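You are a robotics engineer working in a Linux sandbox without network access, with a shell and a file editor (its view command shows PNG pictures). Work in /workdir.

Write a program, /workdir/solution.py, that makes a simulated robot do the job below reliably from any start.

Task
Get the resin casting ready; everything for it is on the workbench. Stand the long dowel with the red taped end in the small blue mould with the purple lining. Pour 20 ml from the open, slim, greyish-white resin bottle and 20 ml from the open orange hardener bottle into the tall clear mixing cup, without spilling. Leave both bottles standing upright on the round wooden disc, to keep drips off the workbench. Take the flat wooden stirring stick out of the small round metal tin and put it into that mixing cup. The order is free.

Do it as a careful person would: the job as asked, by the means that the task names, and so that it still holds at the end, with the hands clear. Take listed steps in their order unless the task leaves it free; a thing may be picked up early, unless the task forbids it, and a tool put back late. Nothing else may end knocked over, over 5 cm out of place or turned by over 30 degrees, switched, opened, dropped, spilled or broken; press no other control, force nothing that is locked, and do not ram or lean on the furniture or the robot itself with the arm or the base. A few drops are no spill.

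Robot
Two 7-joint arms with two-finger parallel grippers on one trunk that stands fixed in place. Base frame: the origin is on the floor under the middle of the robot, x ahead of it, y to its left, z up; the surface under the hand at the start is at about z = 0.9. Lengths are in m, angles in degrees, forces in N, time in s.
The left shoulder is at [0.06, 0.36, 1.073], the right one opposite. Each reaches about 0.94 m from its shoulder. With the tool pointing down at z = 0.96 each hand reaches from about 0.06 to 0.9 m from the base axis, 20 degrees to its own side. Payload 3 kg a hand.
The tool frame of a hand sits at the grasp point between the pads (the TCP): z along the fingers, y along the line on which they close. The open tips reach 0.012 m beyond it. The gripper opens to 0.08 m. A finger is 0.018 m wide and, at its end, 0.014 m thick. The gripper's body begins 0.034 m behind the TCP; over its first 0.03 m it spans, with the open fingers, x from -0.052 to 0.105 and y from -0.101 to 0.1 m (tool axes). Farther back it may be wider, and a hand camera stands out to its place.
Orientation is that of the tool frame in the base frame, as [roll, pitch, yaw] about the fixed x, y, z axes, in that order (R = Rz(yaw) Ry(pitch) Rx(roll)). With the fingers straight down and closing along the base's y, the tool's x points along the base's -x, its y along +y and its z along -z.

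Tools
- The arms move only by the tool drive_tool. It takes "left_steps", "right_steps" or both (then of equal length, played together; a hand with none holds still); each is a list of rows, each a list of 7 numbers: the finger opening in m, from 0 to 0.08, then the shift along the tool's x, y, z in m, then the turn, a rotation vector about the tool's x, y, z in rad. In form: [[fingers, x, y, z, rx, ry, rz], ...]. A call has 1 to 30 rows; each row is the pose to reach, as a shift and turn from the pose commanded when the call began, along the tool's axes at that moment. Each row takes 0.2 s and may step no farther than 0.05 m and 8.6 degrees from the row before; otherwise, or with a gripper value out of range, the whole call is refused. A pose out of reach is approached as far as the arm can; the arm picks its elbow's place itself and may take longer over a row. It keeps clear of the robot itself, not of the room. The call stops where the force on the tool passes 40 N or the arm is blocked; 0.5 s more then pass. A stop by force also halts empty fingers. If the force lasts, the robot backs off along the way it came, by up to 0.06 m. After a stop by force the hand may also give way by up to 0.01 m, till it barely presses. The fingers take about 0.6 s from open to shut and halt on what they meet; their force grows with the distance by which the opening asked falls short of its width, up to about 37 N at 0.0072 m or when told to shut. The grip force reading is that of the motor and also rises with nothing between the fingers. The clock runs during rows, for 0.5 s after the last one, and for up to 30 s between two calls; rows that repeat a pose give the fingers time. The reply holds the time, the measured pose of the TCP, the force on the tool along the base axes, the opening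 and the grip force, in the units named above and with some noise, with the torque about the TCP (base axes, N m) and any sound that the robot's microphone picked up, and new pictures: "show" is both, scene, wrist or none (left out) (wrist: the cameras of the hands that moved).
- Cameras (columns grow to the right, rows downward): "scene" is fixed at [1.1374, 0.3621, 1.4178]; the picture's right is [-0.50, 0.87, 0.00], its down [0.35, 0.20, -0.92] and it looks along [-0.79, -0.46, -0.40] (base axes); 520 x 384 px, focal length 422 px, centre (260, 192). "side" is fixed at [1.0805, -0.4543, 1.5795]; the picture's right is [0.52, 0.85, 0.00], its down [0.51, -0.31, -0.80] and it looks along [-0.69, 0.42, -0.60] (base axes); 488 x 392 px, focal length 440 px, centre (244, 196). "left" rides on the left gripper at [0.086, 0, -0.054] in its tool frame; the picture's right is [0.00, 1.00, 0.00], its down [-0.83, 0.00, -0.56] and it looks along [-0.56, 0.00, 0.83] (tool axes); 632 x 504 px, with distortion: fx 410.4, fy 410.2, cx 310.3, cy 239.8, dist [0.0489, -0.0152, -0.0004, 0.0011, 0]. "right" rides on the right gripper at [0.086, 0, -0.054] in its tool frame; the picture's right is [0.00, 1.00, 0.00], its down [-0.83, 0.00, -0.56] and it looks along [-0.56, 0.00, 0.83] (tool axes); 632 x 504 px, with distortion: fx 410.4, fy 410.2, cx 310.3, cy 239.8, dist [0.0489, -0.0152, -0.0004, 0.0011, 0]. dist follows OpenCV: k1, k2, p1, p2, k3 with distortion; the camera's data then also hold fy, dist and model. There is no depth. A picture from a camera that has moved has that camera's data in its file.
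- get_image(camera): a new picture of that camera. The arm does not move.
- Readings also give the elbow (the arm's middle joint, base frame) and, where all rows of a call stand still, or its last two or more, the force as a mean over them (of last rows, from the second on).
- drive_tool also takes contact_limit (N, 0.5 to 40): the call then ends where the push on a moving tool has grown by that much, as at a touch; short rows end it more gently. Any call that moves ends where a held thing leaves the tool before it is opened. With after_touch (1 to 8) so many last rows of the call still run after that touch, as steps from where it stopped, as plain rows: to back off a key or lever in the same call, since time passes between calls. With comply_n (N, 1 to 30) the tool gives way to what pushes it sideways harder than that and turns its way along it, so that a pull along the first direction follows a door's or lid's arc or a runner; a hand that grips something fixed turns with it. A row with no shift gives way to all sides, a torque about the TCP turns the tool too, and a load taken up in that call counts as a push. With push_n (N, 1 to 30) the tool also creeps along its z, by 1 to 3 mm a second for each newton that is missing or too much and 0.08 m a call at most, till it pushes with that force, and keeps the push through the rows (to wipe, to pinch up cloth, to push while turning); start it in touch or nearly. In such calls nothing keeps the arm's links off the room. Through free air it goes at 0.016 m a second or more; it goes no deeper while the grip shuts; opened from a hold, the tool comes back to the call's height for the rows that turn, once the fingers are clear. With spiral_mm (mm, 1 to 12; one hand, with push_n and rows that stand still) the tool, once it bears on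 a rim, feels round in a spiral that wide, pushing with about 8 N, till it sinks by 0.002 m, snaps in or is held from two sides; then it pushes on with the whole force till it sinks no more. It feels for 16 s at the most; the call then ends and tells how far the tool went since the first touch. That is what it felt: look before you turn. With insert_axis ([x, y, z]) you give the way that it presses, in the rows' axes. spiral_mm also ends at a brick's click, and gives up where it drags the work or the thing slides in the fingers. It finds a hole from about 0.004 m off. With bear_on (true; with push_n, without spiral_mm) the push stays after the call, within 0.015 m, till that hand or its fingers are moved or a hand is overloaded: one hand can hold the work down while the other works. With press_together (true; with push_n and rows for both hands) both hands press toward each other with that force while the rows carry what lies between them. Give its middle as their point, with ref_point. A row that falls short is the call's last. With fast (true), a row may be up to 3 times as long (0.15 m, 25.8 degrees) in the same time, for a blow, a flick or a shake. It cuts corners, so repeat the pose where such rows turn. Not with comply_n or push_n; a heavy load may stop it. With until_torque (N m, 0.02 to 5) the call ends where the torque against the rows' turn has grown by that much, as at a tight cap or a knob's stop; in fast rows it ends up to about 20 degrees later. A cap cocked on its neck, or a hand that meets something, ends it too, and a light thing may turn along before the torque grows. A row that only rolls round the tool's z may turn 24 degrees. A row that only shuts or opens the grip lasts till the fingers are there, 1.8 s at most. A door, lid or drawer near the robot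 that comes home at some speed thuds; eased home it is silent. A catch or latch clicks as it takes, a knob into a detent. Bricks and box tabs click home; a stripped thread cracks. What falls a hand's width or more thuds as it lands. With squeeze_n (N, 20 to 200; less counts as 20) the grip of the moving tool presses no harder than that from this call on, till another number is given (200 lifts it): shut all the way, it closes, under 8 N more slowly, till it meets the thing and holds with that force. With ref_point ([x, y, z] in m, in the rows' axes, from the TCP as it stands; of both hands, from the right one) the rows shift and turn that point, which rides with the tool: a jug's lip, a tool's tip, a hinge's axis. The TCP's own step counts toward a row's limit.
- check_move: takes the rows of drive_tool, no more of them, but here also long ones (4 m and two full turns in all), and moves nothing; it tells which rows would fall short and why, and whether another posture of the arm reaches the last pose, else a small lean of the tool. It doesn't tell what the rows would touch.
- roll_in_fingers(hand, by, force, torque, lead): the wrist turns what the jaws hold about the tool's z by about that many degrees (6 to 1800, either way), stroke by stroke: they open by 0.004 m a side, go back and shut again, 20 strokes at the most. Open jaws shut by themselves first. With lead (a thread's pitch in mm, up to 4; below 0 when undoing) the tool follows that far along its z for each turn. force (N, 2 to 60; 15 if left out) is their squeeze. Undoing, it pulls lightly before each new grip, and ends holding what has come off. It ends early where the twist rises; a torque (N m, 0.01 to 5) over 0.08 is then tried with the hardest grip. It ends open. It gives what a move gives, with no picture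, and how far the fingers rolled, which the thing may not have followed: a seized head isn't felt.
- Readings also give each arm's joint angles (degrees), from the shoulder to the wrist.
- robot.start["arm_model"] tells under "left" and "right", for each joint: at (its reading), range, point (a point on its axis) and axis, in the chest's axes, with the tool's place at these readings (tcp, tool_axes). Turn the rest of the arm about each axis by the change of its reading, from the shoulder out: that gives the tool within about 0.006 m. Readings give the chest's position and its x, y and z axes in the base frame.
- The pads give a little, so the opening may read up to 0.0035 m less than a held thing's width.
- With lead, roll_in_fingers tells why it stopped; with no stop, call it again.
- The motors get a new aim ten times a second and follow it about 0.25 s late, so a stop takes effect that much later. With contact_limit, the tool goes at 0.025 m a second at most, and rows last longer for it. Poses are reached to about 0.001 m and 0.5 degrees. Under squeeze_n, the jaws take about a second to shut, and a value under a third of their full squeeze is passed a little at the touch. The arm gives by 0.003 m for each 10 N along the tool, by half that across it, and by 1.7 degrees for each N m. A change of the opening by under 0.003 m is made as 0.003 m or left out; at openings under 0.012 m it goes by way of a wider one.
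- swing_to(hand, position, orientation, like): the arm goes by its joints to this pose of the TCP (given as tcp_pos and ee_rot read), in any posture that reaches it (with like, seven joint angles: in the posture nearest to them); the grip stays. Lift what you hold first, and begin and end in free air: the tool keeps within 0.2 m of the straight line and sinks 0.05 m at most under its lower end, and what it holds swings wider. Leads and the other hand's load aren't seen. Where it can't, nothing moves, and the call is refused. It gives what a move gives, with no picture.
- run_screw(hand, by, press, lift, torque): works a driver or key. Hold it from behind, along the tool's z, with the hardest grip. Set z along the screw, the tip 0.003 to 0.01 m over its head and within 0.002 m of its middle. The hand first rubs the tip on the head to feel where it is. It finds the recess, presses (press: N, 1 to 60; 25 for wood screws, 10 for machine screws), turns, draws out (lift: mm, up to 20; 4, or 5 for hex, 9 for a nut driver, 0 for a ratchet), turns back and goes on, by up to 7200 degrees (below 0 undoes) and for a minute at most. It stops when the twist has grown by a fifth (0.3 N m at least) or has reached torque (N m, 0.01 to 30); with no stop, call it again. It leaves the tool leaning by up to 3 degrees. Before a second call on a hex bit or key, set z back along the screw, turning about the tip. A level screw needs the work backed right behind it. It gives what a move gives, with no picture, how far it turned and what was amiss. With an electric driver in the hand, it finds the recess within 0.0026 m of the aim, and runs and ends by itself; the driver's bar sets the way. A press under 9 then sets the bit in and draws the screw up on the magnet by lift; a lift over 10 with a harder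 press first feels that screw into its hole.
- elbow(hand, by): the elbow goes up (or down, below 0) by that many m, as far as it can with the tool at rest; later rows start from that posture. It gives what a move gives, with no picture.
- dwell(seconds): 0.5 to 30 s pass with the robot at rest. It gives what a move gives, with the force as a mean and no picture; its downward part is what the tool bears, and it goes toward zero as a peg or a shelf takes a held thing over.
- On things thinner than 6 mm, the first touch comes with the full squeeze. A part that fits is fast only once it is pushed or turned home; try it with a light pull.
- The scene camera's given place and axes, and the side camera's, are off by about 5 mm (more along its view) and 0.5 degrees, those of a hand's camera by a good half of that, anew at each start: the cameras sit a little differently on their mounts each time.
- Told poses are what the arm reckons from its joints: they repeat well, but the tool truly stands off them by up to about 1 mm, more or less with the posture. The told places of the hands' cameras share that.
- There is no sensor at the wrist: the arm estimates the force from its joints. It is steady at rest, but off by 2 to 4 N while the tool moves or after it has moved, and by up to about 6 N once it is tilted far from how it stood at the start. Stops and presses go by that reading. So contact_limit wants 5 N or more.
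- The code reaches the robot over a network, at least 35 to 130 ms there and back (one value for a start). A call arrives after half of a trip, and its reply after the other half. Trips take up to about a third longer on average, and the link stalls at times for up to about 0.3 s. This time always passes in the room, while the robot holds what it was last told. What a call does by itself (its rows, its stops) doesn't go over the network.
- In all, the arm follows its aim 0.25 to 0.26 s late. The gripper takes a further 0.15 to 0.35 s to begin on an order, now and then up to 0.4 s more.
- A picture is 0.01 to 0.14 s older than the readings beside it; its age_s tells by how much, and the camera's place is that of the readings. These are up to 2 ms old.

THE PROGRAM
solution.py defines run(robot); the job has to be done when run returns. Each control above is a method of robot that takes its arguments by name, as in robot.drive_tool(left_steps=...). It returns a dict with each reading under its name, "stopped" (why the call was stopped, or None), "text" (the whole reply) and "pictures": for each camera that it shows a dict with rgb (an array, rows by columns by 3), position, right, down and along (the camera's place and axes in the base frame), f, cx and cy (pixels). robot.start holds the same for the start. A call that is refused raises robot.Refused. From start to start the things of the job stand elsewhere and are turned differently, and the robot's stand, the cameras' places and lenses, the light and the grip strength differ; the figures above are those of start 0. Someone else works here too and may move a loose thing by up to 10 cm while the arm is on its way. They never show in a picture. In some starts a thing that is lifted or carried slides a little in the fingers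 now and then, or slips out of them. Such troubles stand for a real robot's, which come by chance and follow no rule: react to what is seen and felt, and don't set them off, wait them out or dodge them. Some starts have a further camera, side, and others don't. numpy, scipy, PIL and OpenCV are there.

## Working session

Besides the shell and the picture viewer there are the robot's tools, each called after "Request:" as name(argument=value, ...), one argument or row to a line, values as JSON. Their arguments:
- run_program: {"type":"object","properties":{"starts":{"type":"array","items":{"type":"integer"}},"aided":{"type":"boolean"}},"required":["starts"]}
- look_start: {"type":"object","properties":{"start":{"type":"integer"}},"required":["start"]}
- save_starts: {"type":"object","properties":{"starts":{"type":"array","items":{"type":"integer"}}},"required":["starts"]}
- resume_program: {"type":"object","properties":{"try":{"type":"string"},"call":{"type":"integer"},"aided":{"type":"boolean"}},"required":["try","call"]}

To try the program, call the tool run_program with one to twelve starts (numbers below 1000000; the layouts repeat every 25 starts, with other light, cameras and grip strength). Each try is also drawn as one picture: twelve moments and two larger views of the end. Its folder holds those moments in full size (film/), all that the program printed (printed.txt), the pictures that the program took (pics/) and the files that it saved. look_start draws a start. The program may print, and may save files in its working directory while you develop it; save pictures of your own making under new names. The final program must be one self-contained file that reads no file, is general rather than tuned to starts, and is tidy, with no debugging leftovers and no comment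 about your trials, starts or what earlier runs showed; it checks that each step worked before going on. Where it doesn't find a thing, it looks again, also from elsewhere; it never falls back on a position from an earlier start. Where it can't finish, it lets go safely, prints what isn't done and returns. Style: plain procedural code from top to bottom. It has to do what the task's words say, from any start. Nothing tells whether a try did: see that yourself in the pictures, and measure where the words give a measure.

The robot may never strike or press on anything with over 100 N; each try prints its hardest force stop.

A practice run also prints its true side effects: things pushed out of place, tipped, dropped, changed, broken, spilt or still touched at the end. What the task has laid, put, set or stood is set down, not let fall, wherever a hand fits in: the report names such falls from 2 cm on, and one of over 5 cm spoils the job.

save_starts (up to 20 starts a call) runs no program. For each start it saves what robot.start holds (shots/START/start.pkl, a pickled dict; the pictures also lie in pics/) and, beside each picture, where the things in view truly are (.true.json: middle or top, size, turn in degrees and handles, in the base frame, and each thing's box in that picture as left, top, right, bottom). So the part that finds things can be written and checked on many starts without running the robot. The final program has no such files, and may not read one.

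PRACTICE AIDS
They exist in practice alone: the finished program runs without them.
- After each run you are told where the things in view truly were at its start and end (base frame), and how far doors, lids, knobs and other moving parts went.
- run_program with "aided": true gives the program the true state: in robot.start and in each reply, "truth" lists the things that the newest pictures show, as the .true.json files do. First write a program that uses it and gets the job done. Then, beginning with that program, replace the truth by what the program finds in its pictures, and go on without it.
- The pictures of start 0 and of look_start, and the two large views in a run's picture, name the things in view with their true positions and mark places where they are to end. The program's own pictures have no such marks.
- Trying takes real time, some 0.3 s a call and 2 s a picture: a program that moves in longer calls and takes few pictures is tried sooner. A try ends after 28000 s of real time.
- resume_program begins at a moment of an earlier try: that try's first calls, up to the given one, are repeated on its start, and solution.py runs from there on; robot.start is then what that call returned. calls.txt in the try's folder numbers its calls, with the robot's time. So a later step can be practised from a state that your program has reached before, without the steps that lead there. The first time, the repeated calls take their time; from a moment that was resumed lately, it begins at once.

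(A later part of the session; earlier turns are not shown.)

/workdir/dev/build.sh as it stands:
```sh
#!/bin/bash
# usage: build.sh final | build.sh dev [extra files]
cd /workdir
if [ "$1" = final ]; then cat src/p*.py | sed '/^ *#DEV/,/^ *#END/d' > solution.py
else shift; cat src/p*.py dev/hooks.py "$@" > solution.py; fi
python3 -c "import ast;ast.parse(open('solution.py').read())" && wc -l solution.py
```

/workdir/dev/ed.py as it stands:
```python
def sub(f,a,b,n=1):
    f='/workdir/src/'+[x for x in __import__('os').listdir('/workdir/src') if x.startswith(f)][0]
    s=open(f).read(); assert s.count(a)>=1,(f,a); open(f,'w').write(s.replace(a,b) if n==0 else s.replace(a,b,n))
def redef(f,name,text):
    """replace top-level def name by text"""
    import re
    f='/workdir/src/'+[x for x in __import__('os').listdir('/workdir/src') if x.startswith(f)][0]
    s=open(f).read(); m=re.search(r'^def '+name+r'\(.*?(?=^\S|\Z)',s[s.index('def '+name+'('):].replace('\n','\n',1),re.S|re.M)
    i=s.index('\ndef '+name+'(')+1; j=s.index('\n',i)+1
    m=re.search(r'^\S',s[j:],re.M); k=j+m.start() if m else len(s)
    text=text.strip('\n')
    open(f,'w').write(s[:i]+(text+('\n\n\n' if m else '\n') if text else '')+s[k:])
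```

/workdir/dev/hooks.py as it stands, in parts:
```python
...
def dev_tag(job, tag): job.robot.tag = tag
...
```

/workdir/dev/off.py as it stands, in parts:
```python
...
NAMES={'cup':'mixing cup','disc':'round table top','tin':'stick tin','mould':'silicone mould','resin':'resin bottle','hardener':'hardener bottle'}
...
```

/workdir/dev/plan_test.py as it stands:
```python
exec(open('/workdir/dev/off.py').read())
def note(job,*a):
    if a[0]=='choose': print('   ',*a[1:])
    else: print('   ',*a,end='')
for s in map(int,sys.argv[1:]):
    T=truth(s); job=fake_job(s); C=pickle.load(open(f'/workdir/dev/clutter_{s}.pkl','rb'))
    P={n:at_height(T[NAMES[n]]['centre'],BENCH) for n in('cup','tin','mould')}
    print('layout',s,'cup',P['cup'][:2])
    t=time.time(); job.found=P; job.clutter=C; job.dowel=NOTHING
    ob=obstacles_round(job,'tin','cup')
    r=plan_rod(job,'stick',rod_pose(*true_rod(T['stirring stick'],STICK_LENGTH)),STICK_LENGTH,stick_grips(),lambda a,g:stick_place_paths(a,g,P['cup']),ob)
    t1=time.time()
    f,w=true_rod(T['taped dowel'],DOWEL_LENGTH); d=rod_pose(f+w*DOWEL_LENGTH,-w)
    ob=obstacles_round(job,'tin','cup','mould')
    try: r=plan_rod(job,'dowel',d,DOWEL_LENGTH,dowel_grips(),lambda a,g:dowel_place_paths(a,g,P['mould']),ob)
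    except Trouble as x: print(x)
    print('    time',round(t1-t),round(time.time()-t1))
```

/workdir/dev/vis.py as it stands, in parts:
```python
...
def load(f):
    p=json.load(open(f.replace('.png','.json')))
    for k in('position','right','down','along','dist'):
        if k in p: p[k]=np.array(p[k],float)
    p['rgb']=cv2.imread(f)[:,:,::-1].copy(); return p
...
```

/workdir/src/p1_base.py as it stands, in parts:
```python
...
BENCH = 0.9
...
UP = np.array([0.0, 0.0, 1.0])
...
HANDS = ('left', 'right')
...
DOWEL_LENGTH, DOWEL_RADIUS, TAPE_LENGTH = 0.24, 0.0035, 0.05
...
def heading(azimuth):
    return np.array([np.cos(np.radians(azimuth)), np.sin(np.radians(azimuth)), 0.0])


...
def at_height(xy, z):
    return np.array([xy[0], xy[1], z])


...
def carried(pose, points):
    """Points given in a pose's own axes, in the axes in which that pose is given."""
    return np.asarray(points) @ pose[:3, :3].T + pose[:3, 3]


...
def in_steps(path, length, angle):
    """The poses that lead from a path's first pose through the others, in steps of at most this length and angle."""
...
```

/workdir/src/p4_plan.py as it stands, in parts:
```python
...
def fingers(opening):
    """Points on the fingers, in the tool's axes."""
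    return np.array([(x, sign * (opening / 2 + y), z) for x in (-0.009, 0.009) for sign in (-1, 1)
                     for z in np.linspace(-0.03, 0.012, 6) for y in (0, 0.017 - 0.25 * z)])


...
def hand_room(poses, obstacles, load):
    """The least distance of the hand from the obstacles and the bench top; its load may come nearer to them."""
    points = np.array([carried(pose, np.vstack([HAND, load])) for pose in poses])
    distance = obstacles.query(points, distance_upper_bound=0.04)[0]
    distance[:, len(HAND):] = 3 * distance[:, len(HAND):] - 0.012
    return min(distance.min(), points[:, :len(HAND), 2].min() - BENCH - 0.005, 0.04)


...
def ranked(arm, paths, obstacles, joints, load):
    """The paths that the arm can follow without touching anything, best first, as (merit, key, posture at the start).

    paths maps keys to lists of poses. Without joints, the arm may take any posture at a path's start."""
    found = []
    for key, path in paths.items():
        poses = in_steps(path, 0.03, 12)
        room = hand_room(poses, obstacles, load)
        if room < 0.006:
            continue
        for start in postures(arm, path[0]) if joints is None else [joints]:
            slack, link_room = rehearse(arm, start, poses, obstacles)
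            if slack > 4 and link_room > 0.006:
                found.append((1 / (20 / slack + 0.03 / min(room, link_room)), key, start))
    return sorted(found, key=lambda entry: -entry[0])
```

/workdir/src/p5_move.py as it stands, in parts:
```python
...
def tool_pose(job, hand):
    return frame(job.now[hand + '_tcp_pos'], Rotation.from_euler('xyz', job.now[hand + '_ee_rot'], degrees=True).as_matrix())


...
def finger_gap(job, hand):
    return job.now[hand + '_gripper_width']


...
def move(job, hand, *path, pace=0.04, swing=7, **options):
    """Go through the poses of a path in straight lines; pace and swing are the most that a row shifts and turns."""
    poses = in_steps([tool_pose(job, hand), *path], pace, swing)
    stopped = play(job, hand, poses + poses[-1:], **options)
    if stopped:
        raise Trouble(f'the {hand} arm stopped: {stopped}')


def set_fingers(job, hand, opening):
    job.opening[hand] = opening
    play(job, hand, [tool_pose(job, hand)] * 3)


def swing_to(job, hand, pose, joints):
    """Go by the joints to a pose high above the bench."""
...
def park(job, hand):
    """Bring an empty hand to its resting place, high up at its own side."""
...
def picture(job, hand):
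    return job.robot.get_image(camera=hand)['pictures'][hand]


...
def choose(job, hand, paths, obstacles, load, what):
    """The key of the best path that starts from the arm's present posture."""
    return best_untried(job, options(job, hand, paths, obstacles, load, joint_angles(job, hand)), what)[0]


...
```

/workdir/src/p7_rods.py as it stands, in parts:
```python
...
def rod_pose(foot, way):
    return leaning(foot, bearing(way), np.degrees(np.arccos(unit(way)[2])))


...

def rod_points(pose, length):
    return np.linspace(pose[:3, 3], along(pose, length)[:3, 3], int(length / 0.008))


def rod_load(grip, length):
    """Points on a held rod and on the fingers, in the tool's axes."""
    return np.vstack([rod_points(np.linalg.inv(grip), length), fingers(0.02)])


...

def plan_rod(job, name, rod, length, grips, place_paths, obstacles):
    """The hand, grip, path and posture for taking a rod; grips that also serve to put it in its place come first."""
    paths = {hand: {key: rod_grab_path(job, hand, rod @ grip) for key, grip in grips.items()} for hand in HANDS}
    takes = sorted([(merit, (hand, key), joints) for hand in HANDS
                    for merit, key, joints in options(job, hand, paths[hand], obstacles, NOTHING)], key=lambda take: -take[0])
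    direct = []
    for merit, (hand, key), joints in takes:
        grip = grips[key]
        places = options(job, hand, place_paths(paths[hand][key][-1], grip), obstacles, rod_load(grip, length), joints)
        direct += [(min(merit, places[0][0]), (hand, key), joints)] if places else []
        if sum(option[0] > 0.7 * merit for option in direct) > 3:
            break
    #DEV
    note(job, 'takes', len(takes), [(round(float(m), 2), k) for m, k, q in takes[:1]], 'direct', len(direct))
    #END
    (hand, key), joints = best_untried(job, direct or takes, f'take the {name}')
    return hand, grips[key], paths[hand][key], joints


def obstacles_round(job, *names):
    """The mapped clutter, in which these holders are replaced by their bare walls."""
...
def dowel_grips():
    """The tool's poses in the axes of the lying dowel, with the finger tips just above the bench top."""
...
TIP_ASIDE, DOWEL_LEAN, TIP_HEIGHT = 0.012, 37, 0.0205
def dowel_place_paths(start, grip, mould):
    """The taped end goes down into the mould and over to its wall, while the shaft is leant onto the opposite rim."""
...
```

```bash
cd /workdir; python3 - <<'E'
exec(open('/workdir/dev/ed.py').read())
sub('p4','''        poses = in_steps(path, 0.03, 12)
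        room = hand_room(poses, obstacles, load)
''','''        if hand_room(path, obstacles, load) < 0.006:
            continue
        poses = in_steps(path, 0.03, 12)
        room = hand_room(poses, obstacles, load)
''')
redef('p7','rod_points','''
def rod_points(pose, start, end):
    return carried(pose, np.arange(start, end, 0.008)[:, None] * UP)
''')
redef('p7','rod_load','''
def rod_load(grip, span):
    """Points on a span of a held rod and on the fingers, in the tool's axes."""
    return np.vstack([rod_points(np.linalg.inv(grip), *span), fingers(0.02)])
''')
sub('p7','def plan_rod(job, name, rod, length,','def plan_rod(job, name, rod, span,')
sub('p7','rod_load(grip, length), joints)','rod_load(grip, span), joints)')
E
sed -i 's/STICK_LENGTH)),STICK_LENGTH,/STICK_LENGTH)),(0,STICK_LENGTH),/; s/d,DOWEL_LENGTH,dowel/d,(0.06,DOWEL_LENGTH),dowel/' dev/plan_test.py
cat > dev/x2.py <<'E'

def variant(n):
    import fcntl
    with open('/workdir/dev/counter', 'a+') as f:
        fcntl.flock(f, fcntl.LOCK_EX); f.seek(0); k = len(f.read()); f.write('x')
    return k % n
def layout_of(job):
    import json, glob
    c = job.robot.T['mixing cup']['centre']; h = job.robot.T['resin bottle']['centre']
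    for s in range(15):
        T = {o['name']: o for f in glob.glob(f'/workdir/shots/{s}/pics/*.true.json') for o in json.load(open(f))['things']}
        if np.abs(np.subtract(T['mixing cup']['centre'], c)).max() < 0.003: return s, T
def true_rod(o, L):
    way = np.cos(np.radians(o['tilt'])) * heading(o['yaw']) + np.sin(np.radians(o['tilt'])) * UP
    return np.array(o['centre']) - 0.5 * L * way, way
def peek(job, tag, cam='scene'):
    dev_tag(job, tag); job.robot.get_image(camera=cam)
    d, m = job.robot.T['taped dowel'], job.robot.T['silicone mould']
    f, w = true_rod(d, DOWEL_LENGTH)
    note(job, tag, 'dowel', d['centre'], d['tilt'], d['yaw'], d['foot_top_z'], 'mould', m['centre'], m['tilt'])
def work(job):
    global TIP_ASIDE, DOWEL_LEAN, TIP_HEIGHT
    s, T = layout_of(job)
    job.clutter = pickle.load(open(f'/workdir/dev/clutter_{s}.pkl', 'rb'))
    job.found = {n: at_height(T[NAMES[n]]['centre'], BENCH) for n in ('cup', 'tin', 'mould')}
    V = [(0.012, 37), (0.012, 33), (0.012, 41), (0.015, 41), (0.015, 45), (0.009, 33), (0.012, 29), (0.018, 41)]
    TIP_ASIDE, DOWEL_LEAN = V[variant(len(V))]
    print('layout', s, TIP_ASIDE, DOWEL_LEAN)
    for hand in HANDS: park(job, hand)
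    f, w = true_rod(T['taped dowel'], DOWEL_LENGTH); d = rod_pose(f + w * DOWEL_LENGTH, -w)
    ob = obstacles_round(job, 'tin', 'cup', 'mould'); mould = job.found['mould']
    hand, grip, path, joints = plan_rod(job, 'dowel', d, (0.06, DOWEL_LENGTH), dowel_grips(), lambda a, g: dowel_place_paths(a, g, mould), ob)
    high, above_, near, grasp, lifted, hover = path
    job.opening[hand] = 0.02
    swing_to(job, hand, high, joints)
    move(job, hand, above_, near)
    dev_tag(job, 'dowel near'); picture(job, hand)
    move(job, hand, grasp, pace=0.012)
    F = lambda: (job.now[hand + '_wrist_force'], job.now[hand + '_tcp_pos'], finger_gap(job, hand))
    note(job, 'down', *F(), grasp[:3, 3])
    set_fingers(job, hand, 0); note(job, 'shut', *F())
    move(job, hand, lifted, pace=0.012); move(job, hand, hover, pace=0.025); note(job, 'lifted', *F())
    paths = dowel_place_paths(tool_pose(job, hand), grip, mould)
    key = choose(job, hand, paths, ob, rod_load(grip, (0.06, DOWEL_LENGTH)), 'put')
    _, top, over, *inward, away, clear = paths[key]
    move(job, hand, top, over, pace=0.025); peek(job, 'over')
    move(job, hand, inward[0], pace=0.01); peek(job, 'inside')
    move(job, hand, *inward[1:], pace=0.005, swing=1.5); peek(job, 'leant'); note(job, 'F', *F())
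    set_fingers(job, hand, 0.02); peek(job, 'open')
    move(job, hand, away, pace=0.012); move(job, hand, clear)
    job.now = job.robot.dwell(seconds=10); peek(job, 'end')
    picture(job, hand)
E
rm -f dev/counter; dev/build.sh dev dev/x2.py; export OMP_NUM_THREADS=1; (python3 dev/plan_test.py 1 2 3 4 5 > /tmp/o1 2>&1 &  python3 dev/plan_test.py 9 10 11 13 14 > /tmp/o2 2>&1; wait); cat /tmp/o1 /tmp/o2 | grep -v stick
```

```text
1545 solution.py
layout 1 cup [ 0.609 -0.012]
    takes 105 [(0.77, ('right', (230, 0, 180)))] direct 4    take the dowel 4 [(0.77, ('right', (230, 0, 180)))]
    time 4 10
layout 2 cup [ 0.59  -0.132]
    takes 3 [(0.12, ('left', (35, -26, 180)))] direct 0    take the dowel 3 [(0.12, ('left', (35, -26, 180)))]
    time 6 7
layout 3 cup [ 0.717 -0.12 ]
    takes 23 [(0.42, ('left', (230, -26, 180)))] direct 4    take the dowel 4 [(0.42, ('left', (230, -26, 180)))]
    time 9 5
layout 4 cup [ 0.687 -0.055]
    takes 18 [(0.5, ('left', (215, 13, 180)))] direct 4    take the dowel 4 [(0.5, ('left', (215, 13, 180)))]
    time 5 6
layout 5 cup [ 0.565 -0.042]
    takes 76 [(0.74, ('right', (185, -13, 180)))] direct 4    take the dowel 4 [(0.74, ('right', (185, -13, 180)))]
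    time 3 10
layout 9 cup [ 0.74  -0.106]
    takes 27 [(0.67, ('right', (35, 13, 180)))] direct 0    take the dowel 27 [(0.67, ('right', (35, 13, 180)))]
    time 18 9
layout 10 cup [ 0.513 -0.078]
    takes 28 [(0.52, ('right', (230, 0, 0)))] direct 4    take the dowel 4 [(0.52, ('right', (230, 0, 0)))]
    time 3 7
layout 11 cup [ 0.654 -0.186]
    takes 151 [(0.88, ('right', (65, 0, 180)))] direct 12    take the dowel 12 [(0.62, ('right', (125, 26, 0)))]
    time 12 21
layout 13 cup [ 0.737 -0.038]
    takes 18 [(0.19, ('left', (185, 26, 0)))] direct 4    take the dowel 4 [(0.19, ('left', (185, 26, 0)))]
    time 7 11
layout 14 cup [ 0.663 -0.102]
    takes 60 [(0.66, ('left', (215, -13, 180)))] direct 4    take the dowel 4 [(0.66, ('left', (215, -13, 180)))]
    time 5 10
```

Request:
run_program(
  starts=[1,3,4,5,10,11,13,14],
  aided=true,
)

```text
start 1: the program ran to its end; ended at 56 s after 24 calls; force stops 0; side effects: none; picture: runs/011_start1/film.png
truly, at the start (base frame, m): taped dowel middle [0.412, 0.332, 0.903], turned -7.0 degrees; silicone mould middle [0.448, 0.153, 0.931], turned 90.0 degrees; resin bottle middle [0.48, -0.1, 0.96], turned 90.0 degrees; mixing cup middle [0.609, -0.012, 0.947], turned 63.0 degrees; round table top middle [0.413, -0.275, 0.909], turned 105.0 degrees; hardener bottle middle [0.802, -0.121, 0.96], turned 33.0 degrees; stirring stick middle [0.621, 0.281, 0.954], turned 85.0 degrees; putty plug middle [0.82, 0.195, 1.007], turned 90.0 degrees; resin box lid middle [0.474, 0.429, 1.042], turned to 36.5 degrees (shut 0.0, open 170.0); stick tin middle [0.61, 0.27, 0.934], turned 90.0 degrees; measuring cup middle [0.619, 0.182, 0.916], turned -120.0 degrees; vase middle [0.82, 0.195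, 0.96], turned 90.0 degrees; measuring cup middle [0.625, 0.114, 0.916], turned 110.0 degrees; putty scrap middle [0.686, -0.144, 0.901], turned 62.0 degrees; resin box middle [0.473, 0.429, 0.963], turned 60.0 degrees; plywood offcut middle [0.465, 0.191, 0.906], turned 94.0 degrees
truly, at the end (base frame, m): taped dowel middle [0.431, 0.217, 1.011], turned -75.0 degrees; silicone mould middle [0.448, 0.151, 0.931], turned 89.0 degrees; resin bottle middle [0.48, -0.1, 0.96], turned 90.0 degrees; mixing cup middle [0.609, -0.012, 0.947], turned 63.0 degrees; round table top middle [0.413, -0.275, 0.909], turned 105.0 degrees; hardener bottle middle [0.802, -0.121, 0.96], turned 33.0 degrees; stirring stick middle [0.621, 0.281, 0.954], turned 85.0 degrees; resin box lid middle [0.474, 0.429, 1.042], turned to 36.5 degrees (shut 0.0, open 170.0); crumpled cling film middle [0.447, 0.15, 0.918]; plywood offcut middle [0.465, 0.191, 0.906], turned 94.0 degrees; resin box middle [0.473, 0.429, 0.963], turned 60.0 degrees; stick tin middle [0.61, 0.27, 0.934], turned 90.0 degrees; paper towel middle [0.356, 0.096, 0.896], its own corners [[0.435, -0.067, 0.9], [0.512, 0.186, 0.9], [0.273, 0.259, 0.899], [0.243, 0.008, 0.828]], 95% lying open; measuring cup middle [0.619, 0.182, 0.916], turned -120.0 degrees; measuring cup middle [0.625, 0.114, 0.916], turned 110.0 degrees; tape scrap middle [0.405, 0.671, 0.911], turned 26.0 degrees
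truly, parts that move: resin box lid turns from 0 (shut) to 170 (open) degrees: 36.5 at the start, 36.5 to 36.5 on the way, 36.5 at the end
layout 1 0.012 41
clock 55.9 calls 24 real 84 {} undone ['pouring 20 ml of resin an', 'pouring 20 ml of hardener', 'putting the stirring stic', 'standing the dowel in the']

start 3: the program ran to its end; ended at 52 s after 22 calls; force stops 0; side effects: none; picture: runs/011_start3/film.png
truly, at the start (base frame, m): taped dowel middle [0.507, 0.319, 0.903], turned -91.0 degrees; silicone mould middle [0.398, 0.053, 0.931], turned 90.0 degrees; resin bottle middle [0.489, -0.223, 0.96], turned -160.0 degrees; mixing cup middle [0.717, -0.12, 0.947], turned 100.0 degrees; round table top middle [0.373, -0.419, 0.909], turned 42.0 degrees; hardener bottle middle [0.603, -0.372, 0.96], turned 99.0 degrees; stirring stick middle [0.571, 0.181, 0.954], turned 85.0 degrees; resin box lid middle [0.424, 0.329, 1.042], turned to 36.5 degrees (shut 0.0, open 170.0); stick tin middle [0.56, 0.17, 0.934], turned 90.0 degrees; crumpled cling film middle [0.398, 0.048, 0.918]; plywood offcut middle [0.415, 0.091, 0.906], turned 94.0 degrees; measuring cup middle [0.569, 0.082, 0.916], turned -120.0 degrees; resin box middle [0.423, 0.329, 0.963], turned 60.0 degrees; measuring cup middle [0.575, 0.014, 0.916], turned 110.0 degrees; putty plug middle [0.771, 0.095, 1.007], turned 90.0 degrees
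truly, at the end (base frame, m): taped dowel middle [0.462, 0.053, 1.011], turned -180.0 degrees; silicone mould middle [0.396, 0.054, 0.931], turned 89.0 degrees; resin bottle middle [0.489, -0.223, 0.96], turned -160.0 degrees; mixing cup middle [0.717, -0.12, 0.947], turned 100.0 degrees; round table top middle [0.373, -0.419, 0.909], turned 42.0 degrees; hardener bottle middle [0.603, -0.372, 0.96], turned 99.0 degrees; stirring stick middle [0.571, 0.181, 0.954], turned 85.0 degrees; measuring cup middle [0.569, 0.082, 0.916], turned -120.0 degrees; resin box lid middle [0.424, 0.329, 1.042], turned to 36.5 degrees (shut 0.0, open 170.0); measuring cup middle [0.575, 0.014, 0.916], turned 110.0 degrees; stick tin middle [0.56, 0.17, 0.934], turned 90.0 degrees; crumpled cling film middle [0.397, 0.049, 0.918]; putty plug middle [0.771, 0.095, 1.007], turned 90.0 degrees; plywood offcut middle [0.413, 0.091, 0.906], turned 94.0 degrees; sheathing tape middle [0.43, -0.65, 0.93], turned 90.0 degrees; vase middle [0.771, 0.095, 0.96], turned 90.0 degrees
truly, parts that move: resin box lid turns from 0 (shut) to 170 (open) degrees: 36.5 at the start, 36.5 to 36.5 on the way, 36.5 at the end
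layout 3 0.015 41
clock 52.1 calls 22 real 94 {} undone ['pouring 20 ml of resin an', 'pouring 20 ml of hardener', 'putting the stirring stic', 'standing the dowel in the']

start 4: the program ran to its end; ended at 53 s after 23 calls; force stops 0; side effects: none; picture: runs/011_start4/film.png
truly, at the start (base frame, m): taped dowel middle [0.556, 0.29, 0.903], turned 179.0 degrees; silicone mould middle [0.398, 0.103, 0.931], turned 90.0 degrees; resin bottle middle [0.396, -0.176, 0.96], turned -65.0 degrees; mixing cup middle [0.687, -0.055, 0.947], turned 74.0 degrees; round table top middle [0.382, -0.347, 0.909], turned -176.0 degrees; hardener bottle middle [0.782, -0.134, 0.96], turned -72.0 degrees; stirring stick middle [0.571, 0.231, 0.954], turned 85.0 degrees; resin box lid middle [0.424, 0.379, 1.042], turned to 36.5 degrees (shut 0.0, open 170.0); stick tin middle [0.56, 0.22, 0.934], turned 90.0 degrees; resin box middle [0.423, 0.379, 0.963], turned 60.0 degrees; measuring cup middle [0.569, 0.132, 0.916], turned -120.0 degrees; putty plug middle [0.771, 0.145, 1.007], turned 90.0 degrees; plywood offcut middle [0.415, 0.141, 0.906], turned 94.0 degrees; crumpled cling film middle [0.398, 0.098, 0.918]; measuring cup middle [0.575, 0.064, 0.916], turned 110.0 degrees; putty scrap middle [0.636, -0.194, 0.901], turned 62.0 degrees
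truly, at the end (base frame, m): taped dowel middle [0.328, 0.083, 1.003], turned 14.0 degrees; silicone mould middle [0.43, 0.116, 0.931], turned 95.0 degrees; resin bottle middle [0.396, -0.176, 0.96], turned -65.0 degrees; mixing cup middle [0.687, -0.055, 0.947], turned 74.0 degrees; round table top middle [0.382, -0.347, 0.909], turned -176.0 degrees; hardener bottle middle [0.782, -0.134, 0.96], turned -72.0 degrees; stirring stick middle [0.571, 0.231, 0.954], turned 85.0 degrees; crumpled cling film middle [0.428, 0.111, 0.918]; paper towel middle [0.306, 0.046, 0.896], its own corners [[0.385, -0.117, 0.9], [0.462, 0.136, 0.9], [0.223, 0.209, 0.899], [0.193, -0.043, 0.828]], 95% lying open; plywood offcut middle [0.438, 0.152, 0.906], turned 100.0 degrees; resin box lid middle [0.424, 0.379, 1.042], turned to 36.5 degrees (shut 0.0, open 170.0); measuring cup middle [0.569, 0.132, 0.916], turned -120.0 degrees; measuring cup middle [0.575, 0.064, 0.916], turned 110.0 degrees; sheathing tape middle [0.43, -0.6, 0.93], turned 90.0 degrees; stick tin middle [0.56, 0.22, 0.934], turned 90.0 degrees; resin box middle [0.423, 0.379, 0.963], turned 60.0 degrees
truly, parts that move: resin box lid turns from 0 (shut) to 170 (open) degrees: 36.5 at the start, 36.5 to 36.5 on the way, 36.5 at the end
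layout 4 0.015 45
clock 53.0 calls 23 real 123 {} undone ['pouring 20 ml of resin an', 'pouring 20 ml of hardener', 'putting the stirring stic', 'standing the dowel in the']

start 5: the program ran to its end; ended at 53 s after 23 calls; force stops 0; side effects: none; picture: runs/011_start5/film.png
truly, at the start (base frame, m): taped dowel middle [0.362, 0.282, 0.903], turned -7.0 degrees; silicone mould middle [0.397, 0.104, 0.931], turned 90.0 degrees; resin bottle middle [0.603, -0.283, 0.96], turned 155.0 degrees; mixing cup middle [0.565, -0.042, 0.947], turned -175.0 degrees; round table top middle [0.359, -0.38, 0.909], turned 90.0 degrees; hardener bottle middle [0.667, -0.029, 0.96], turned 39.0 degrees; stirring stick middle [0.571, 0.231, 0.954], turned 85.0 degrees; putty scrap middle [0.636, -0.194, 0.901], turned 62.0 degrees; bottle cap middle [0.7, -0.3, 0.908], turned 90.0 degrees; resin box lid middle [0.424, 0.379, 1.042], turned to 36.5 degrees (shut 0.0, open 170.0); bottle cap middle [0.7, -0.37, 0.908], turned 90.0 degrees; stick tin middle [0.56, 0.22, 0.934], turned 90.0 degrees; measuring cup middle [0.568, 0.132, 0.916], turned -120.0 degrees; crumpled cling film middle [0.398, 0.099, 0.918]; putty plug middle [0.77, 0.145, 1.007], turned 90.0 degrees; plywood offcut middle [0.414, 0.141, 0.906], turned 94.0 degrees
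truly, at the end (base frame, m): taped dowel middle [0.345, 0.155, 1.008], turned -44.0 degrees; silicone mould middle [0.397, 0.104, 0.931], turned 90.0 degrees; resin bottle middle [0.603, -0.283, 0.96], turned 155.0 degrees; mixing cup middle [0.565, -0.042, 0.947], turned -175.0 degrees; round table top middle [0.359, -0.38, 0.909], turned 90.0 degrees; hardener bottle middle [0.667, -0.029, 0.96], turned 39.0 degrees; stirring stick middle [0.571, 0.231, 0.954], turned 85.0 degrees; resin box lid middle [0.424, 0.379, 1.042], turned to 36.5 degrees (shut 0.0, open 170.0); crumpled cling film middle [0.398, 0.099, 0.918]; plywood offcut middle [0.414, 0.141, 0.906], turned 94.0 degrees; wood splint middle [0.343, 0.034, 0.902], turned 94.0 degrees; paper towel middle [0.306, 0.046, 0.896], its own corners [[0.385, -0.117, 0.9], [0.462, 0.136, 0.9], [0.223, 0.209, 0.899], [0.193, -0.042, 0.828]], 95% lying open; stick tin middle [0.56, 0.22, 0.934], turned 90.0 degrees; resin box middle [0.423, 0.38, 0.963], turned 60.0 degrees; measuring cup middle [0.568, 0.132, 0.916], turned -120.0 degrees; measuring cup middle [0.574, 0.064, 0.916], turned 110.0 degrees
truly, parts that move: resin box lid turns from 0 (shut) to 170 (open) degrees: 36.5 at the start, 36.5 to 36.5 on the way, 36.5 at the end
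layout 5 0.012 33
clock 52.8 calls 23 real 74 {} undone ['pouring 20 ml of resin an', 'pouring 20 ml of hardener', 'putting the stirring stic', 'standing the dowel in the']

start 10: the program ran to its end; ended at 53 s after 22 calls; force stops 0; side effects: none; picture: runs/011_start10/film.png
truly, at the start (base frame, m): taped dowel middle [0.383, 0.31, 0.903], turned 2.0 degrees; silicone mould middle [0.397, 0.104, 0.931], turned 90.0 degrees; resin bottle middle [0.528, -0.356, 0.96], turned -69.0 degrees; mixing cup middle [0.513, -0.078, 0.947], turned 21.0 degrees; round table top middle [0.324, -0.397, 0.909], turned -86.0 degrees; hardener bottle middle [0.667, -0.018, 0.96], turned 160.0 degrees; stirring stick middle [0.571, 0.231, 0.954], turned 85.0 degrees; putty scrap middle [0.636, -0.194, 0.901], turned 62.0 degrees; bottle cap middle [0.7, -0.3, 0.908], turned 90.0 degrees; bottle cap middle [0.7, -0.37, 0.908], turned 90.0 degrees; resin box lid middle [0.424, 0.379, 1.042], turned to 36.5 degrees (shut 0.0, open 170.0); putty plug middle [0.77, 0.145, 1.007], turned 90.0 degrees; stick tin middle [0.56, 0.22, 0.934], turned 90.0 degrees; measuring cup middle [0.568, 0.132, 0.916], turned -120.0 degrees; measuring cup middle [0.574, 0.064, 0.916], turned 110.0 degrees; crumpled cling film middle [0.398, 0.099, 0.918]
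truly, at the end (base frame, m): taped dowel middle [0.33, 0.104, 1.011], turned 0.0 degrees; silicone mould middle [0.397, 0.104, 0.931], turned 90.0 degrees; resin bottle middle [0.528, -0.356, 0.96], turned -69.0 degrees; mixing cup middle [0.513, -0.078, 0.947], turned 21.0 degrees; round table top middle [0.324, -0.397, 0.909], turned -86.0 degrees; hardener bottle middle [0.667, -0.018, 0.96], turned 160.0 degrees; stirring stick middle [0.571, 0.231, 0.954], turned 85.0 degrees; crumpled cling film middle [0.398, 0.099, 0.918]; resin box lid middle [0.424, 0.379, 1.042], turned to 36.5 degrees (shut 0.0, open 170.0); plywood offcut middle [0.414, 0.141, 0.906], turned 94.0 degrees; wood splint middle [0.343, 0.034, 0.902], turned 94.0 degrees; paper towel middle [0.306, 0.046, 0.896], its own corners [[0.385, -0.117, 0.9], [0.462, 0.136, 0.9], [0.223, 0.209, 0.899], [0.193, -0.042, 0.828]], 95% lying open; stick tin middle [0.56, 0.22, 0.934], turned 90.0 degrees; measuring cup middle [0.568, 0.132, 0.916], turned -120.0 degrees; measuring cup middle [0.574, 0.064, 0.916], turned 110.0 degrees; resin box middle [0.423, 0.38, 0.963], turned 60.0 degrees
truly, parts that move: resin box lid turns from 0 (shut) to 170 (open) degrees: 36.5 at the start, 36.5 to 36.5 on the way, 36.5 at the end
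layout 10 0.012 37
clock 53.0 calls 22 real 74 {} undone ['pouring 20 ml of resin an', 'pouring 20 ml of hardener', 'putting the stirring stic', 'standing the dowel in the']

start 11: the program ran to its end; ended at 59 s after 22 calls; force stops 0; side effects: none; picture: runs/011_start11/film.png
truly, at the start (base frame, m): taped dowel middle [0.329, 0.229, 0.903], turned -176.0 degrees; silicone mould middle [0.397, 0.054, 0.931], turned 90.0 degrees; resin bottle middle [0.5, -0.22, 0.96], turned 121.0 degrees; mixing cup middle [0.654, -0.186, 0.947], turned 21.0 degrees; round table top middle [0.41, -0.447, 0.909], turned 79.0 degrees; hardener bottle middle [0.672, -0.039, 0.96], turned -174.0 degrees; stirring stick middle [0.571, 0.181, 0.954], turned 85.0 degrees; resin box lid middle [0.424, 0.329, 1.042], turned to 36.5 degrees (shut 0.0, open 170.0); stick tin middle [0.56, 0.17, 0.934], turned 90.0 degrees; resin box middle [0.423, 0.33, 0.963], turned 60.0 degrees; plywood offcut middle [0.414, 0.091, 0.906], turned 94.0 degrees; crumpled cling film middle [0.398, 0.049, 0.918]; measuring cup middle [0.568, 0.082, 0.916], turned -120.0 degrees; measuring cup middle [0.574, 0.014, 0.916], turned 110.0 degrees; putty plug middle [0.77, 0.095, 1.007], turned 90.0 degrees; putty scrap middle [0.636, -0.244, 0.901], turned 62.0 degrees
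truly, at the end (base frame, m): taped dowel middle [0.442, -0.039, 0.933], turned 117.0 degrees; silicone mould middle [0.397, 0.055, 0.931], turned 90.0 degrees; resin bottle middle [0.5, -0.22, 0.96], turned 121.0 degrees; mixing cup middle [0.654, -0.186, 0.947], turned 21.0 degrees; round table top middle [0.41, -0.447, 0.909], turned 79.0 degrees; hardener bottle middle [0.672, -0.039, 0.96], turned -174.0 degrees; stirring stick middle [0.571, 0.181, 0.954], turned 85.0 degrees; crumpled cling film middle [0.398, 0.049, 0.918]; plywood offcut middle [0.414, 0.091, 0.906], turned 94.0 degrees; resin box lid middle [0.424, 0.329, 1.042], turned to 36.5 degrees (shut 0.0, open 170.0); paper towel middle [0.306, -0.004, 0.896], its own corners [[0.385, -0.166, 0.9], [0.462, 0.086, 0.9], [0.223, 0.159, 0.899], [0.193, -0.092, 0.827]], 95% lying open; stick tin middle [0.56, 0.17, 0.934], turned 90.0 degrees; measuring cup middle [0.568, 0.082, 0.916], turned -120.0 degrees; measuring cup middle [0.574, 0.014, 0.916], turned 110.0 degrees; resin box middle [0.423, 0.33, 0.963], turned 60.0 degrees; putty plug middle [0.77, 0.095, 1.007], turned 90.0 degrees
truly, parts that move: resin box lid turns from 0 (shut) to 170 (open) degrees: 36.5 at the start, 36.5 to 36.5 on the way, 36.5 at the end
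layout 11 0.012 29
clock 59.2 calls 22 real 100 {} undone ['pouring 20 ml of resin an', 'pouring 20 ml of hardener', 'putting the stirring stic', 'standing the dowel in the']

start 13: the program ran to its end; ended at 56 s after 22 calls; force stops 0; side effects: none; picture: runs/011_start13/film.png
truly, at the start (base frame, m): taped dowel middle [0.327, 0.476, 0.903], turned -4.0 degrees; silicone mould middle [0.397, 0.104, 0.931], turned 90.0 degrees; resin bottle middle [0.465, -0.177, 0.96], turned -128.0 degrees; mixing cup middle [0.737, -0.038, 0.947], turned -70.0 degrees; round table top middle [0.386, -0.384, 0.909], turned -122.0 degrees; hardener bottle middle [0.62, -0.269, 0.96], turned -35.0 degrees; stirring stick middle [0.571, 0.231, 0.954], turned 85.0 degrees; resin box lid middle [0.424, 0.379, 1.042], turned to 36.5 degrees (shut 0.0, open 170.0); putty plug middle [0.77, 0.145, 1.007], turned 90.0 degrees; stick tin middle [0.56, 0.22, 0.934], turned 90.0 degrees; measuring cup middle [0.568, 0.132, 0.916], turned -120.0 degrees; putty scrap middle [0.636, -0.194, 0.901], turned 62.0 degrees; resin box middle [0.423, 0.38, 0.963], turned 60.0 degrees; vase middle [0.77, 0.145, 0.96], turned 90.0 degrees; measuring cup middle [0.574, 0.064, 0.916], turned 110.0 degrees; bottle cap middle [0.7, -0.3, 0.908], turned 90.0 degrees
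truly, at the end (base frame, m): taped dowel middle [0.34, 0.071, 1.011], turned 30.0 degrees; silicone mould middle [0.398, 0.104, 0.931], turned 90.0 degrees; resin bottle middle [0.465, -0.177, 0.96], turned -128.0 degrees; mixing cup middle [0.737, -0.038, 0.947], turned -70.0 degrees; round table top middle [0.386, -0.384, 0.909], turned -122.0 degrees; hardener bottle middle [0.62, -0.269, 0.96], turned -35.0 degrees; stirring stick middle [0.571, 0.231, 0.954], turned 85.0 degrees; crumpled cling film middle [0.398, 0.099, 0.918]; plywood offcut middle [0.415, 0.141, 0.906], turned 94.0 degrees; paper towel middle [0.306, 0.046, 0.896], its own corners [[0.385, -0.117, 0.9], [0.462, 0.136, 0.9], [0.223, 0.209, 0.899], [0.193, -0.042, 0.828]], 95% lying open; resin box lid middle [0.424, 0.379, 1.042], turned to 36.5 degrees (shut 0.0, open 170.0); measuring cup middle [0.568, 0.132, 0.916], turned -120.0 degrees; measuring cup middle [0.574, 0.064, 0.916], turned 110.0 degrees; stick tin middle [0.56, 0.22, 0.934], turned 90.0 degrees; resin box middle [0.423, 0.38, 0.963], turned 60.0 degrees; sheathing tape middle [0.43, -0.6, 0.93], turned 90.0 degrees
truly, parts that move: resin box lid turns from 0 (shut) to 170 (open) degrees: 36.5 at the start, 36.5 to 36.5 on the way, 36.5 at the end
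layout 13 0.009 33
clock 56.1 calls 22 real 81 {} undone ['pouring 20 ml of resin an', 'pouring 20 ml of hardener', 'putting the stirring stic', 'standing the dowel in the']

start 14: the program ran to its end; ended at 56 s after 23 calls; force stops 0; side effects: none; picture: runs/011_start14/film.png
truly, at the start (base frame, m): taped dowel middle [0.443, 0.496, 0.903], turned -160.0 degrees; silicone mould middle [0.398, 0.103, 0.931], turned 90.0 degrees; resin bottle middle [0.53, -0.015, 0.96], turned 177.0 degrees; mixing cup middle [0.663, -0.102, 0.947], turned -64.0 degrees; round table top middle [0.362, -0.366, 0.909], turned -42.0 degrees; hardener bottle middle [0.682, 0.037, 0.96], turned 162.0 degrees; stirring stick middle [0.571, 0.231, 0.954], turned 85.0 degrees; resin box lid middle [0.424, 0.379, 1.042], turned to 36.5 degrees (shut 0.0, open 170.0); stick tin middle [0.56, 0.22, 0.934], turned 90.0 degrees; resin box middle [0.423, 0.379, 0.963], turned 60.0 degrees; putty plug middle [0.771, 0.145, 1.007], turned 90.0 degrees; measuring cup middle [0.569, 0.132, 0.916], turned -120.0 degrees; vase middle [0.771, 0.145, 0.96], turned 90.0 degrees; plywood offcut middle [0.415, 0.141, 0.906], turned 94.0 degrees; measuring cup middle [0.575, 0.064, 0.916], turned 110.0 degrees; putty scrap middle [0.636, -0.194, 0.901], turned 62.0 degrees
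truly, at the end (base frame, m): taped dowel middle [0.345, 0.073, 1.011], turned 31.0 degrees; silicone mould middle [0.403, 0.106, 0.931], turned 91.0 degrees; resin bottle middle [0.53, -0.015, 0.96], turned 177.0 degrees; mixing cup middle [0.663, -0.102, 0.947], turned -64.0 degrees; round table top middle [0.362, -0.366, 0.909], turned -42.0 degrees; hardener bottle middle [0.682, 0.037, 0.96], turned 162.0 degrees; stirring stick middle [0.571, 0.231, 0.954], turned 85.0 degrees; crumpled cling film middle [0.402, 0.102, 0.918]; paper towel middle [0.306, 0.046, 0.896], its own corners [[0.385, -0.117, 0.9], [0.462, 0.136, 0.9], [0.223, 0.209, 0.899], [0.193, -0.042, 0.828]], 95% lying open; plywood offcut middle [0.416, 0.142, 0.906], turned 95.0 degrees; resin box lid middle [0.424, 0.379, 1.042], turned to 36.5 degrees (shut 0.0, open 170.0); sheathing tape middle [0.43, -0.6, 0.93], turned 90.0 degrees; measuring cup middle [0.575, 0.064, 0.916], turned 110.0 degrees; measuring cup middle [0.569, 0.132, 0.916], turned -120.0 degrees; stick tin middle [0.56, 0.22, 0.934], turned 90.0 degrees
truly, parts that move: resin box lid turns from 0 (shut) to 170 (open) degrees: 36.5 at the start, 36.5 to 36.5 on the way, 36.5 at the end
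layout 14 0.018 41
clock 55.9 calls 23 real 104 {} undone ['pouring 20 ml of resin an', 'pouring 20 ml of hardener', 'putting the stirring stic', 'standing the dowel in the']
```

```bash
cd /workdir; for s in 1 3 4 5 10 11 13 14; do grep -E 'layout|choose take|down|shut|leant|open|end ' runs/011_start$s/dev.txt | grep -v TRUTH | cut -d' ' -f3- | cut -c1-150; done
```

```text
layout 1 0.012 41
choose take the dowel 4 [(0.76, ('right', (215, 0, 180)))]
down [-4.0, 1.1, 1.7] [0.3176, 0.3434, 0.9127] 0.0198 [0.3177 0.3436 0.9125]
shut [-2.4, 0.3, 0.3] [0.3182, 0.3438, 0.9126] 0.0053
leant dowel [0.431, 0.217, 1.012] 49 -75.0 [0.92, 1.105] mould [0.448, 0.151, 0.931] 0
open dowel [0.431, 0.217, 1.011] 48 -75.0 [0.918, 1.103] mould [0.448, 0.151, 0.931] 0
end dowel [0.431, 0.217, 1.011] 48 -75.0 [0.918, 1.103] mould [0.448, 0.151, 0.931] 0
layout 3 0.015 41
choose take the dowel 4 [(0.42, ('left', (230, -26, 180)))]
down [1.0, -3.4, 1.8] [0.5093, 0.4336, 0.9151] 0.02 [0.509  0.4342 0.9152]
shut [1.1, -3.3, 1.7] [0.5092, 0.4337, 0.9151] 0.0055
leant dowel [0.462, 0.053, 1.011] 49 -180.0 [0.918, 1.104] mould [0.396, 0.054, 0.931] 0
open dowel [0.462, 0.053, 1.011] 49 -180.0 [0.918, 1.104] mould [0.396, 0.054, 0.931] 0
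end dowel [0.462, 0.053, 1.011] 49 -180.0 [0.918, 1.104] mould [0.396, 0.054, 0.931] 0
layout 4 0.015 45
choose take the dowel 4 [(0.5, ('left', (215, 13, 180)))]
down [-0.2, -0.7, -0.2] [0.6483, 0.2887, 0.9149] 0.0197 [0.6483 0.2884 0.9142]
shut [0.0, -0.6, -0.4] [0.6482, 0.2888, 0.9149] 0.0054
leant dowel [0.328, 0.083, 1.003] 47 14.0 [0.912, 1.094] mould [0.43, 0.116, 0.931] 0
open dowel [0.328, 0.083, 1.003] 47 14.0 [0.912, 1.094] mould [0.43, 0.116, 0.931] 0
end dowel [0.328, 0.083, 1.003] 47 14.0 [0.912, 1.094] mould [0.43, 0.116, 0.931] 0
layout 5 0.012 33
choose take the dowel 4 [(0.74, ('right', (215, 0, 180)))]
down [0.0, 0.0, 0.4] [0.2672, 0.2927, 0.9129] 0.0202 [0.2677 0.2936 0.9125]
shut [0.0, 0.0, 0.3] [0.2672, 0.2927, 0.9128] 0.0056
leant dowel [0.359, 0.142, 1.021] 57 -44.0 [0.918, 1.124] mould [0.397, 0.104, 0.931] 0
open dowel [0.345, 0.155, 1.008] 45 -44.0 [0.921, 1.094] mould [0.397, 0.104, 0.931] 0
end dowel [0.345, 0.155, 1.008] 45 -44.0 [0.921, 1.094] mould [0.397, 0.104, 0.931] 0
layout 10 0.012 37
choose take the dowel 4 [(0.5, ('right', (185, -13, 0)))]
down [-0.7, 0.8, 1.8] [0.3152, 0.3077, 0.9149] 0.0205 [0.3153 0.3076 0.9142]
shut [-0.9, 0.8, 1.8] [0.3152, 0.3077, 0.9149] 0.0053
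leant dowel [0.336, 0.104, 1.016] 53 0.0 [0.917, 1.114] mould [0.397, 0.104, 0.931] 0
open dowel [0.33, 0.104, 1.011] 49 0.0 [0.918, 1.103] mould [0.397, 0.104, 0.931] 0
end dowel [0.33, 0.104, 1.011] 49 0.0 [0.918, 1.103] mould [0.397, 0.104, 0.931] 0
layout 11 0.012 29
choose take the dowel 10 [(0.62, ('right', (125, 26, 0)))]
down [-2.0, -0.6, -0.6] [0.329, 0.2294, 0.9155] 0.02 [0.3287 0.229  0.9152]
shut [-2.1, -0.5, -0.6] [0.3291, 0.2293, 0.9154] 0.0054
leant dowel [0.42, 0.014, 1.024] 61 119.0 [0.918, 1.131] mould [0.396, 0.055, 0.931] 0
open dowel [0.442, -0.039, 0.933] 52 117.0 [0.899, 0.967] mould [0.397, 0.055, 0.931] 0
end dowel [0.442, -0.039, 0.933] 52 117.0 [0.899, 0.967] mould [0.397, 0.055, 0.931] 0
layout 13 0.009 33
choose take the dowel 4 [(0.19, ('left', (185, 26, 0)))]
down [-1.4, -0.9, 1.8] [0.2676, 0.4807, 0.9154] 0.0198 [0.2674 0.4802 0.9152]
shut [-1.5, -1.0, 1.8] [0.2676, 0.4807, 0.9154] 0.0056
leant dowel [0.348, 0.076, 1.022] 57 30.0 [0.919, 1.124] mould [0.397, 0.104, 0.931] 0
open dowel [0.34, 0.071, 1.011] 50 30.0 [0.917, 1.105] mould [0.398, 0.104, 0.931] 0
end dowel [0.34, 0.071, 1.011] 50 30.0 [0.917, 1.105] mould [0.398, 0.104, 0.931] 0
layout 14 0.018 41
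choose take the dowel 4 [(0.66, ('left', (215, -13, 180)))]
down [0.4, 2.0, -1.3] [0.5349, 0.529, 0.9143] 0.0197 [0.5348 0.5294 0.9142]
shut [0.3, 1.9, -1.6] [0.5348, 0.529, 0.9144] 0.0055
leant dowel [0.345, 0.073, 1.012] 49 31.0 [0.919, 1.105] mould [0.403, 0.106, 0.931] 0
open dowel [0.345, 0.073, 1.011] 49 31.0 [0.918, 1.103] mould [0.403, 0.106, 0.931] 0
end dowel [0.345, 0.073, 1.011] 49 31.0 [0.918, 1.103] mould [0.403, 0.106, 0.931] 0
```

```bash
cd /workdir
python3 - <<'E'
import cv2,numpy as np
a=cv2.imread('/workdir/start0/pics/000_side.png'); b=cv2.imread('/workdir/runs/011_start10/film.png'); print(a.shape,b.shape)
a=cv2.resize(a,None,fx=2,fy=2,interpolation=cv2.INTER_CUBIC); cv2.imwrite('/tmp/t.png',a)
E
ls runs/011_start10/film
```

```text
(392, 488, 3) (1000, 1280, 3)
00_0s.png
01_16s.png
02_21s.png
03_26s.png
04_31s.png
05_33s.png
06_33s.png
07_37s.png
08_39s.png
09_53s.png
10_53s.png
11_53s.png
```

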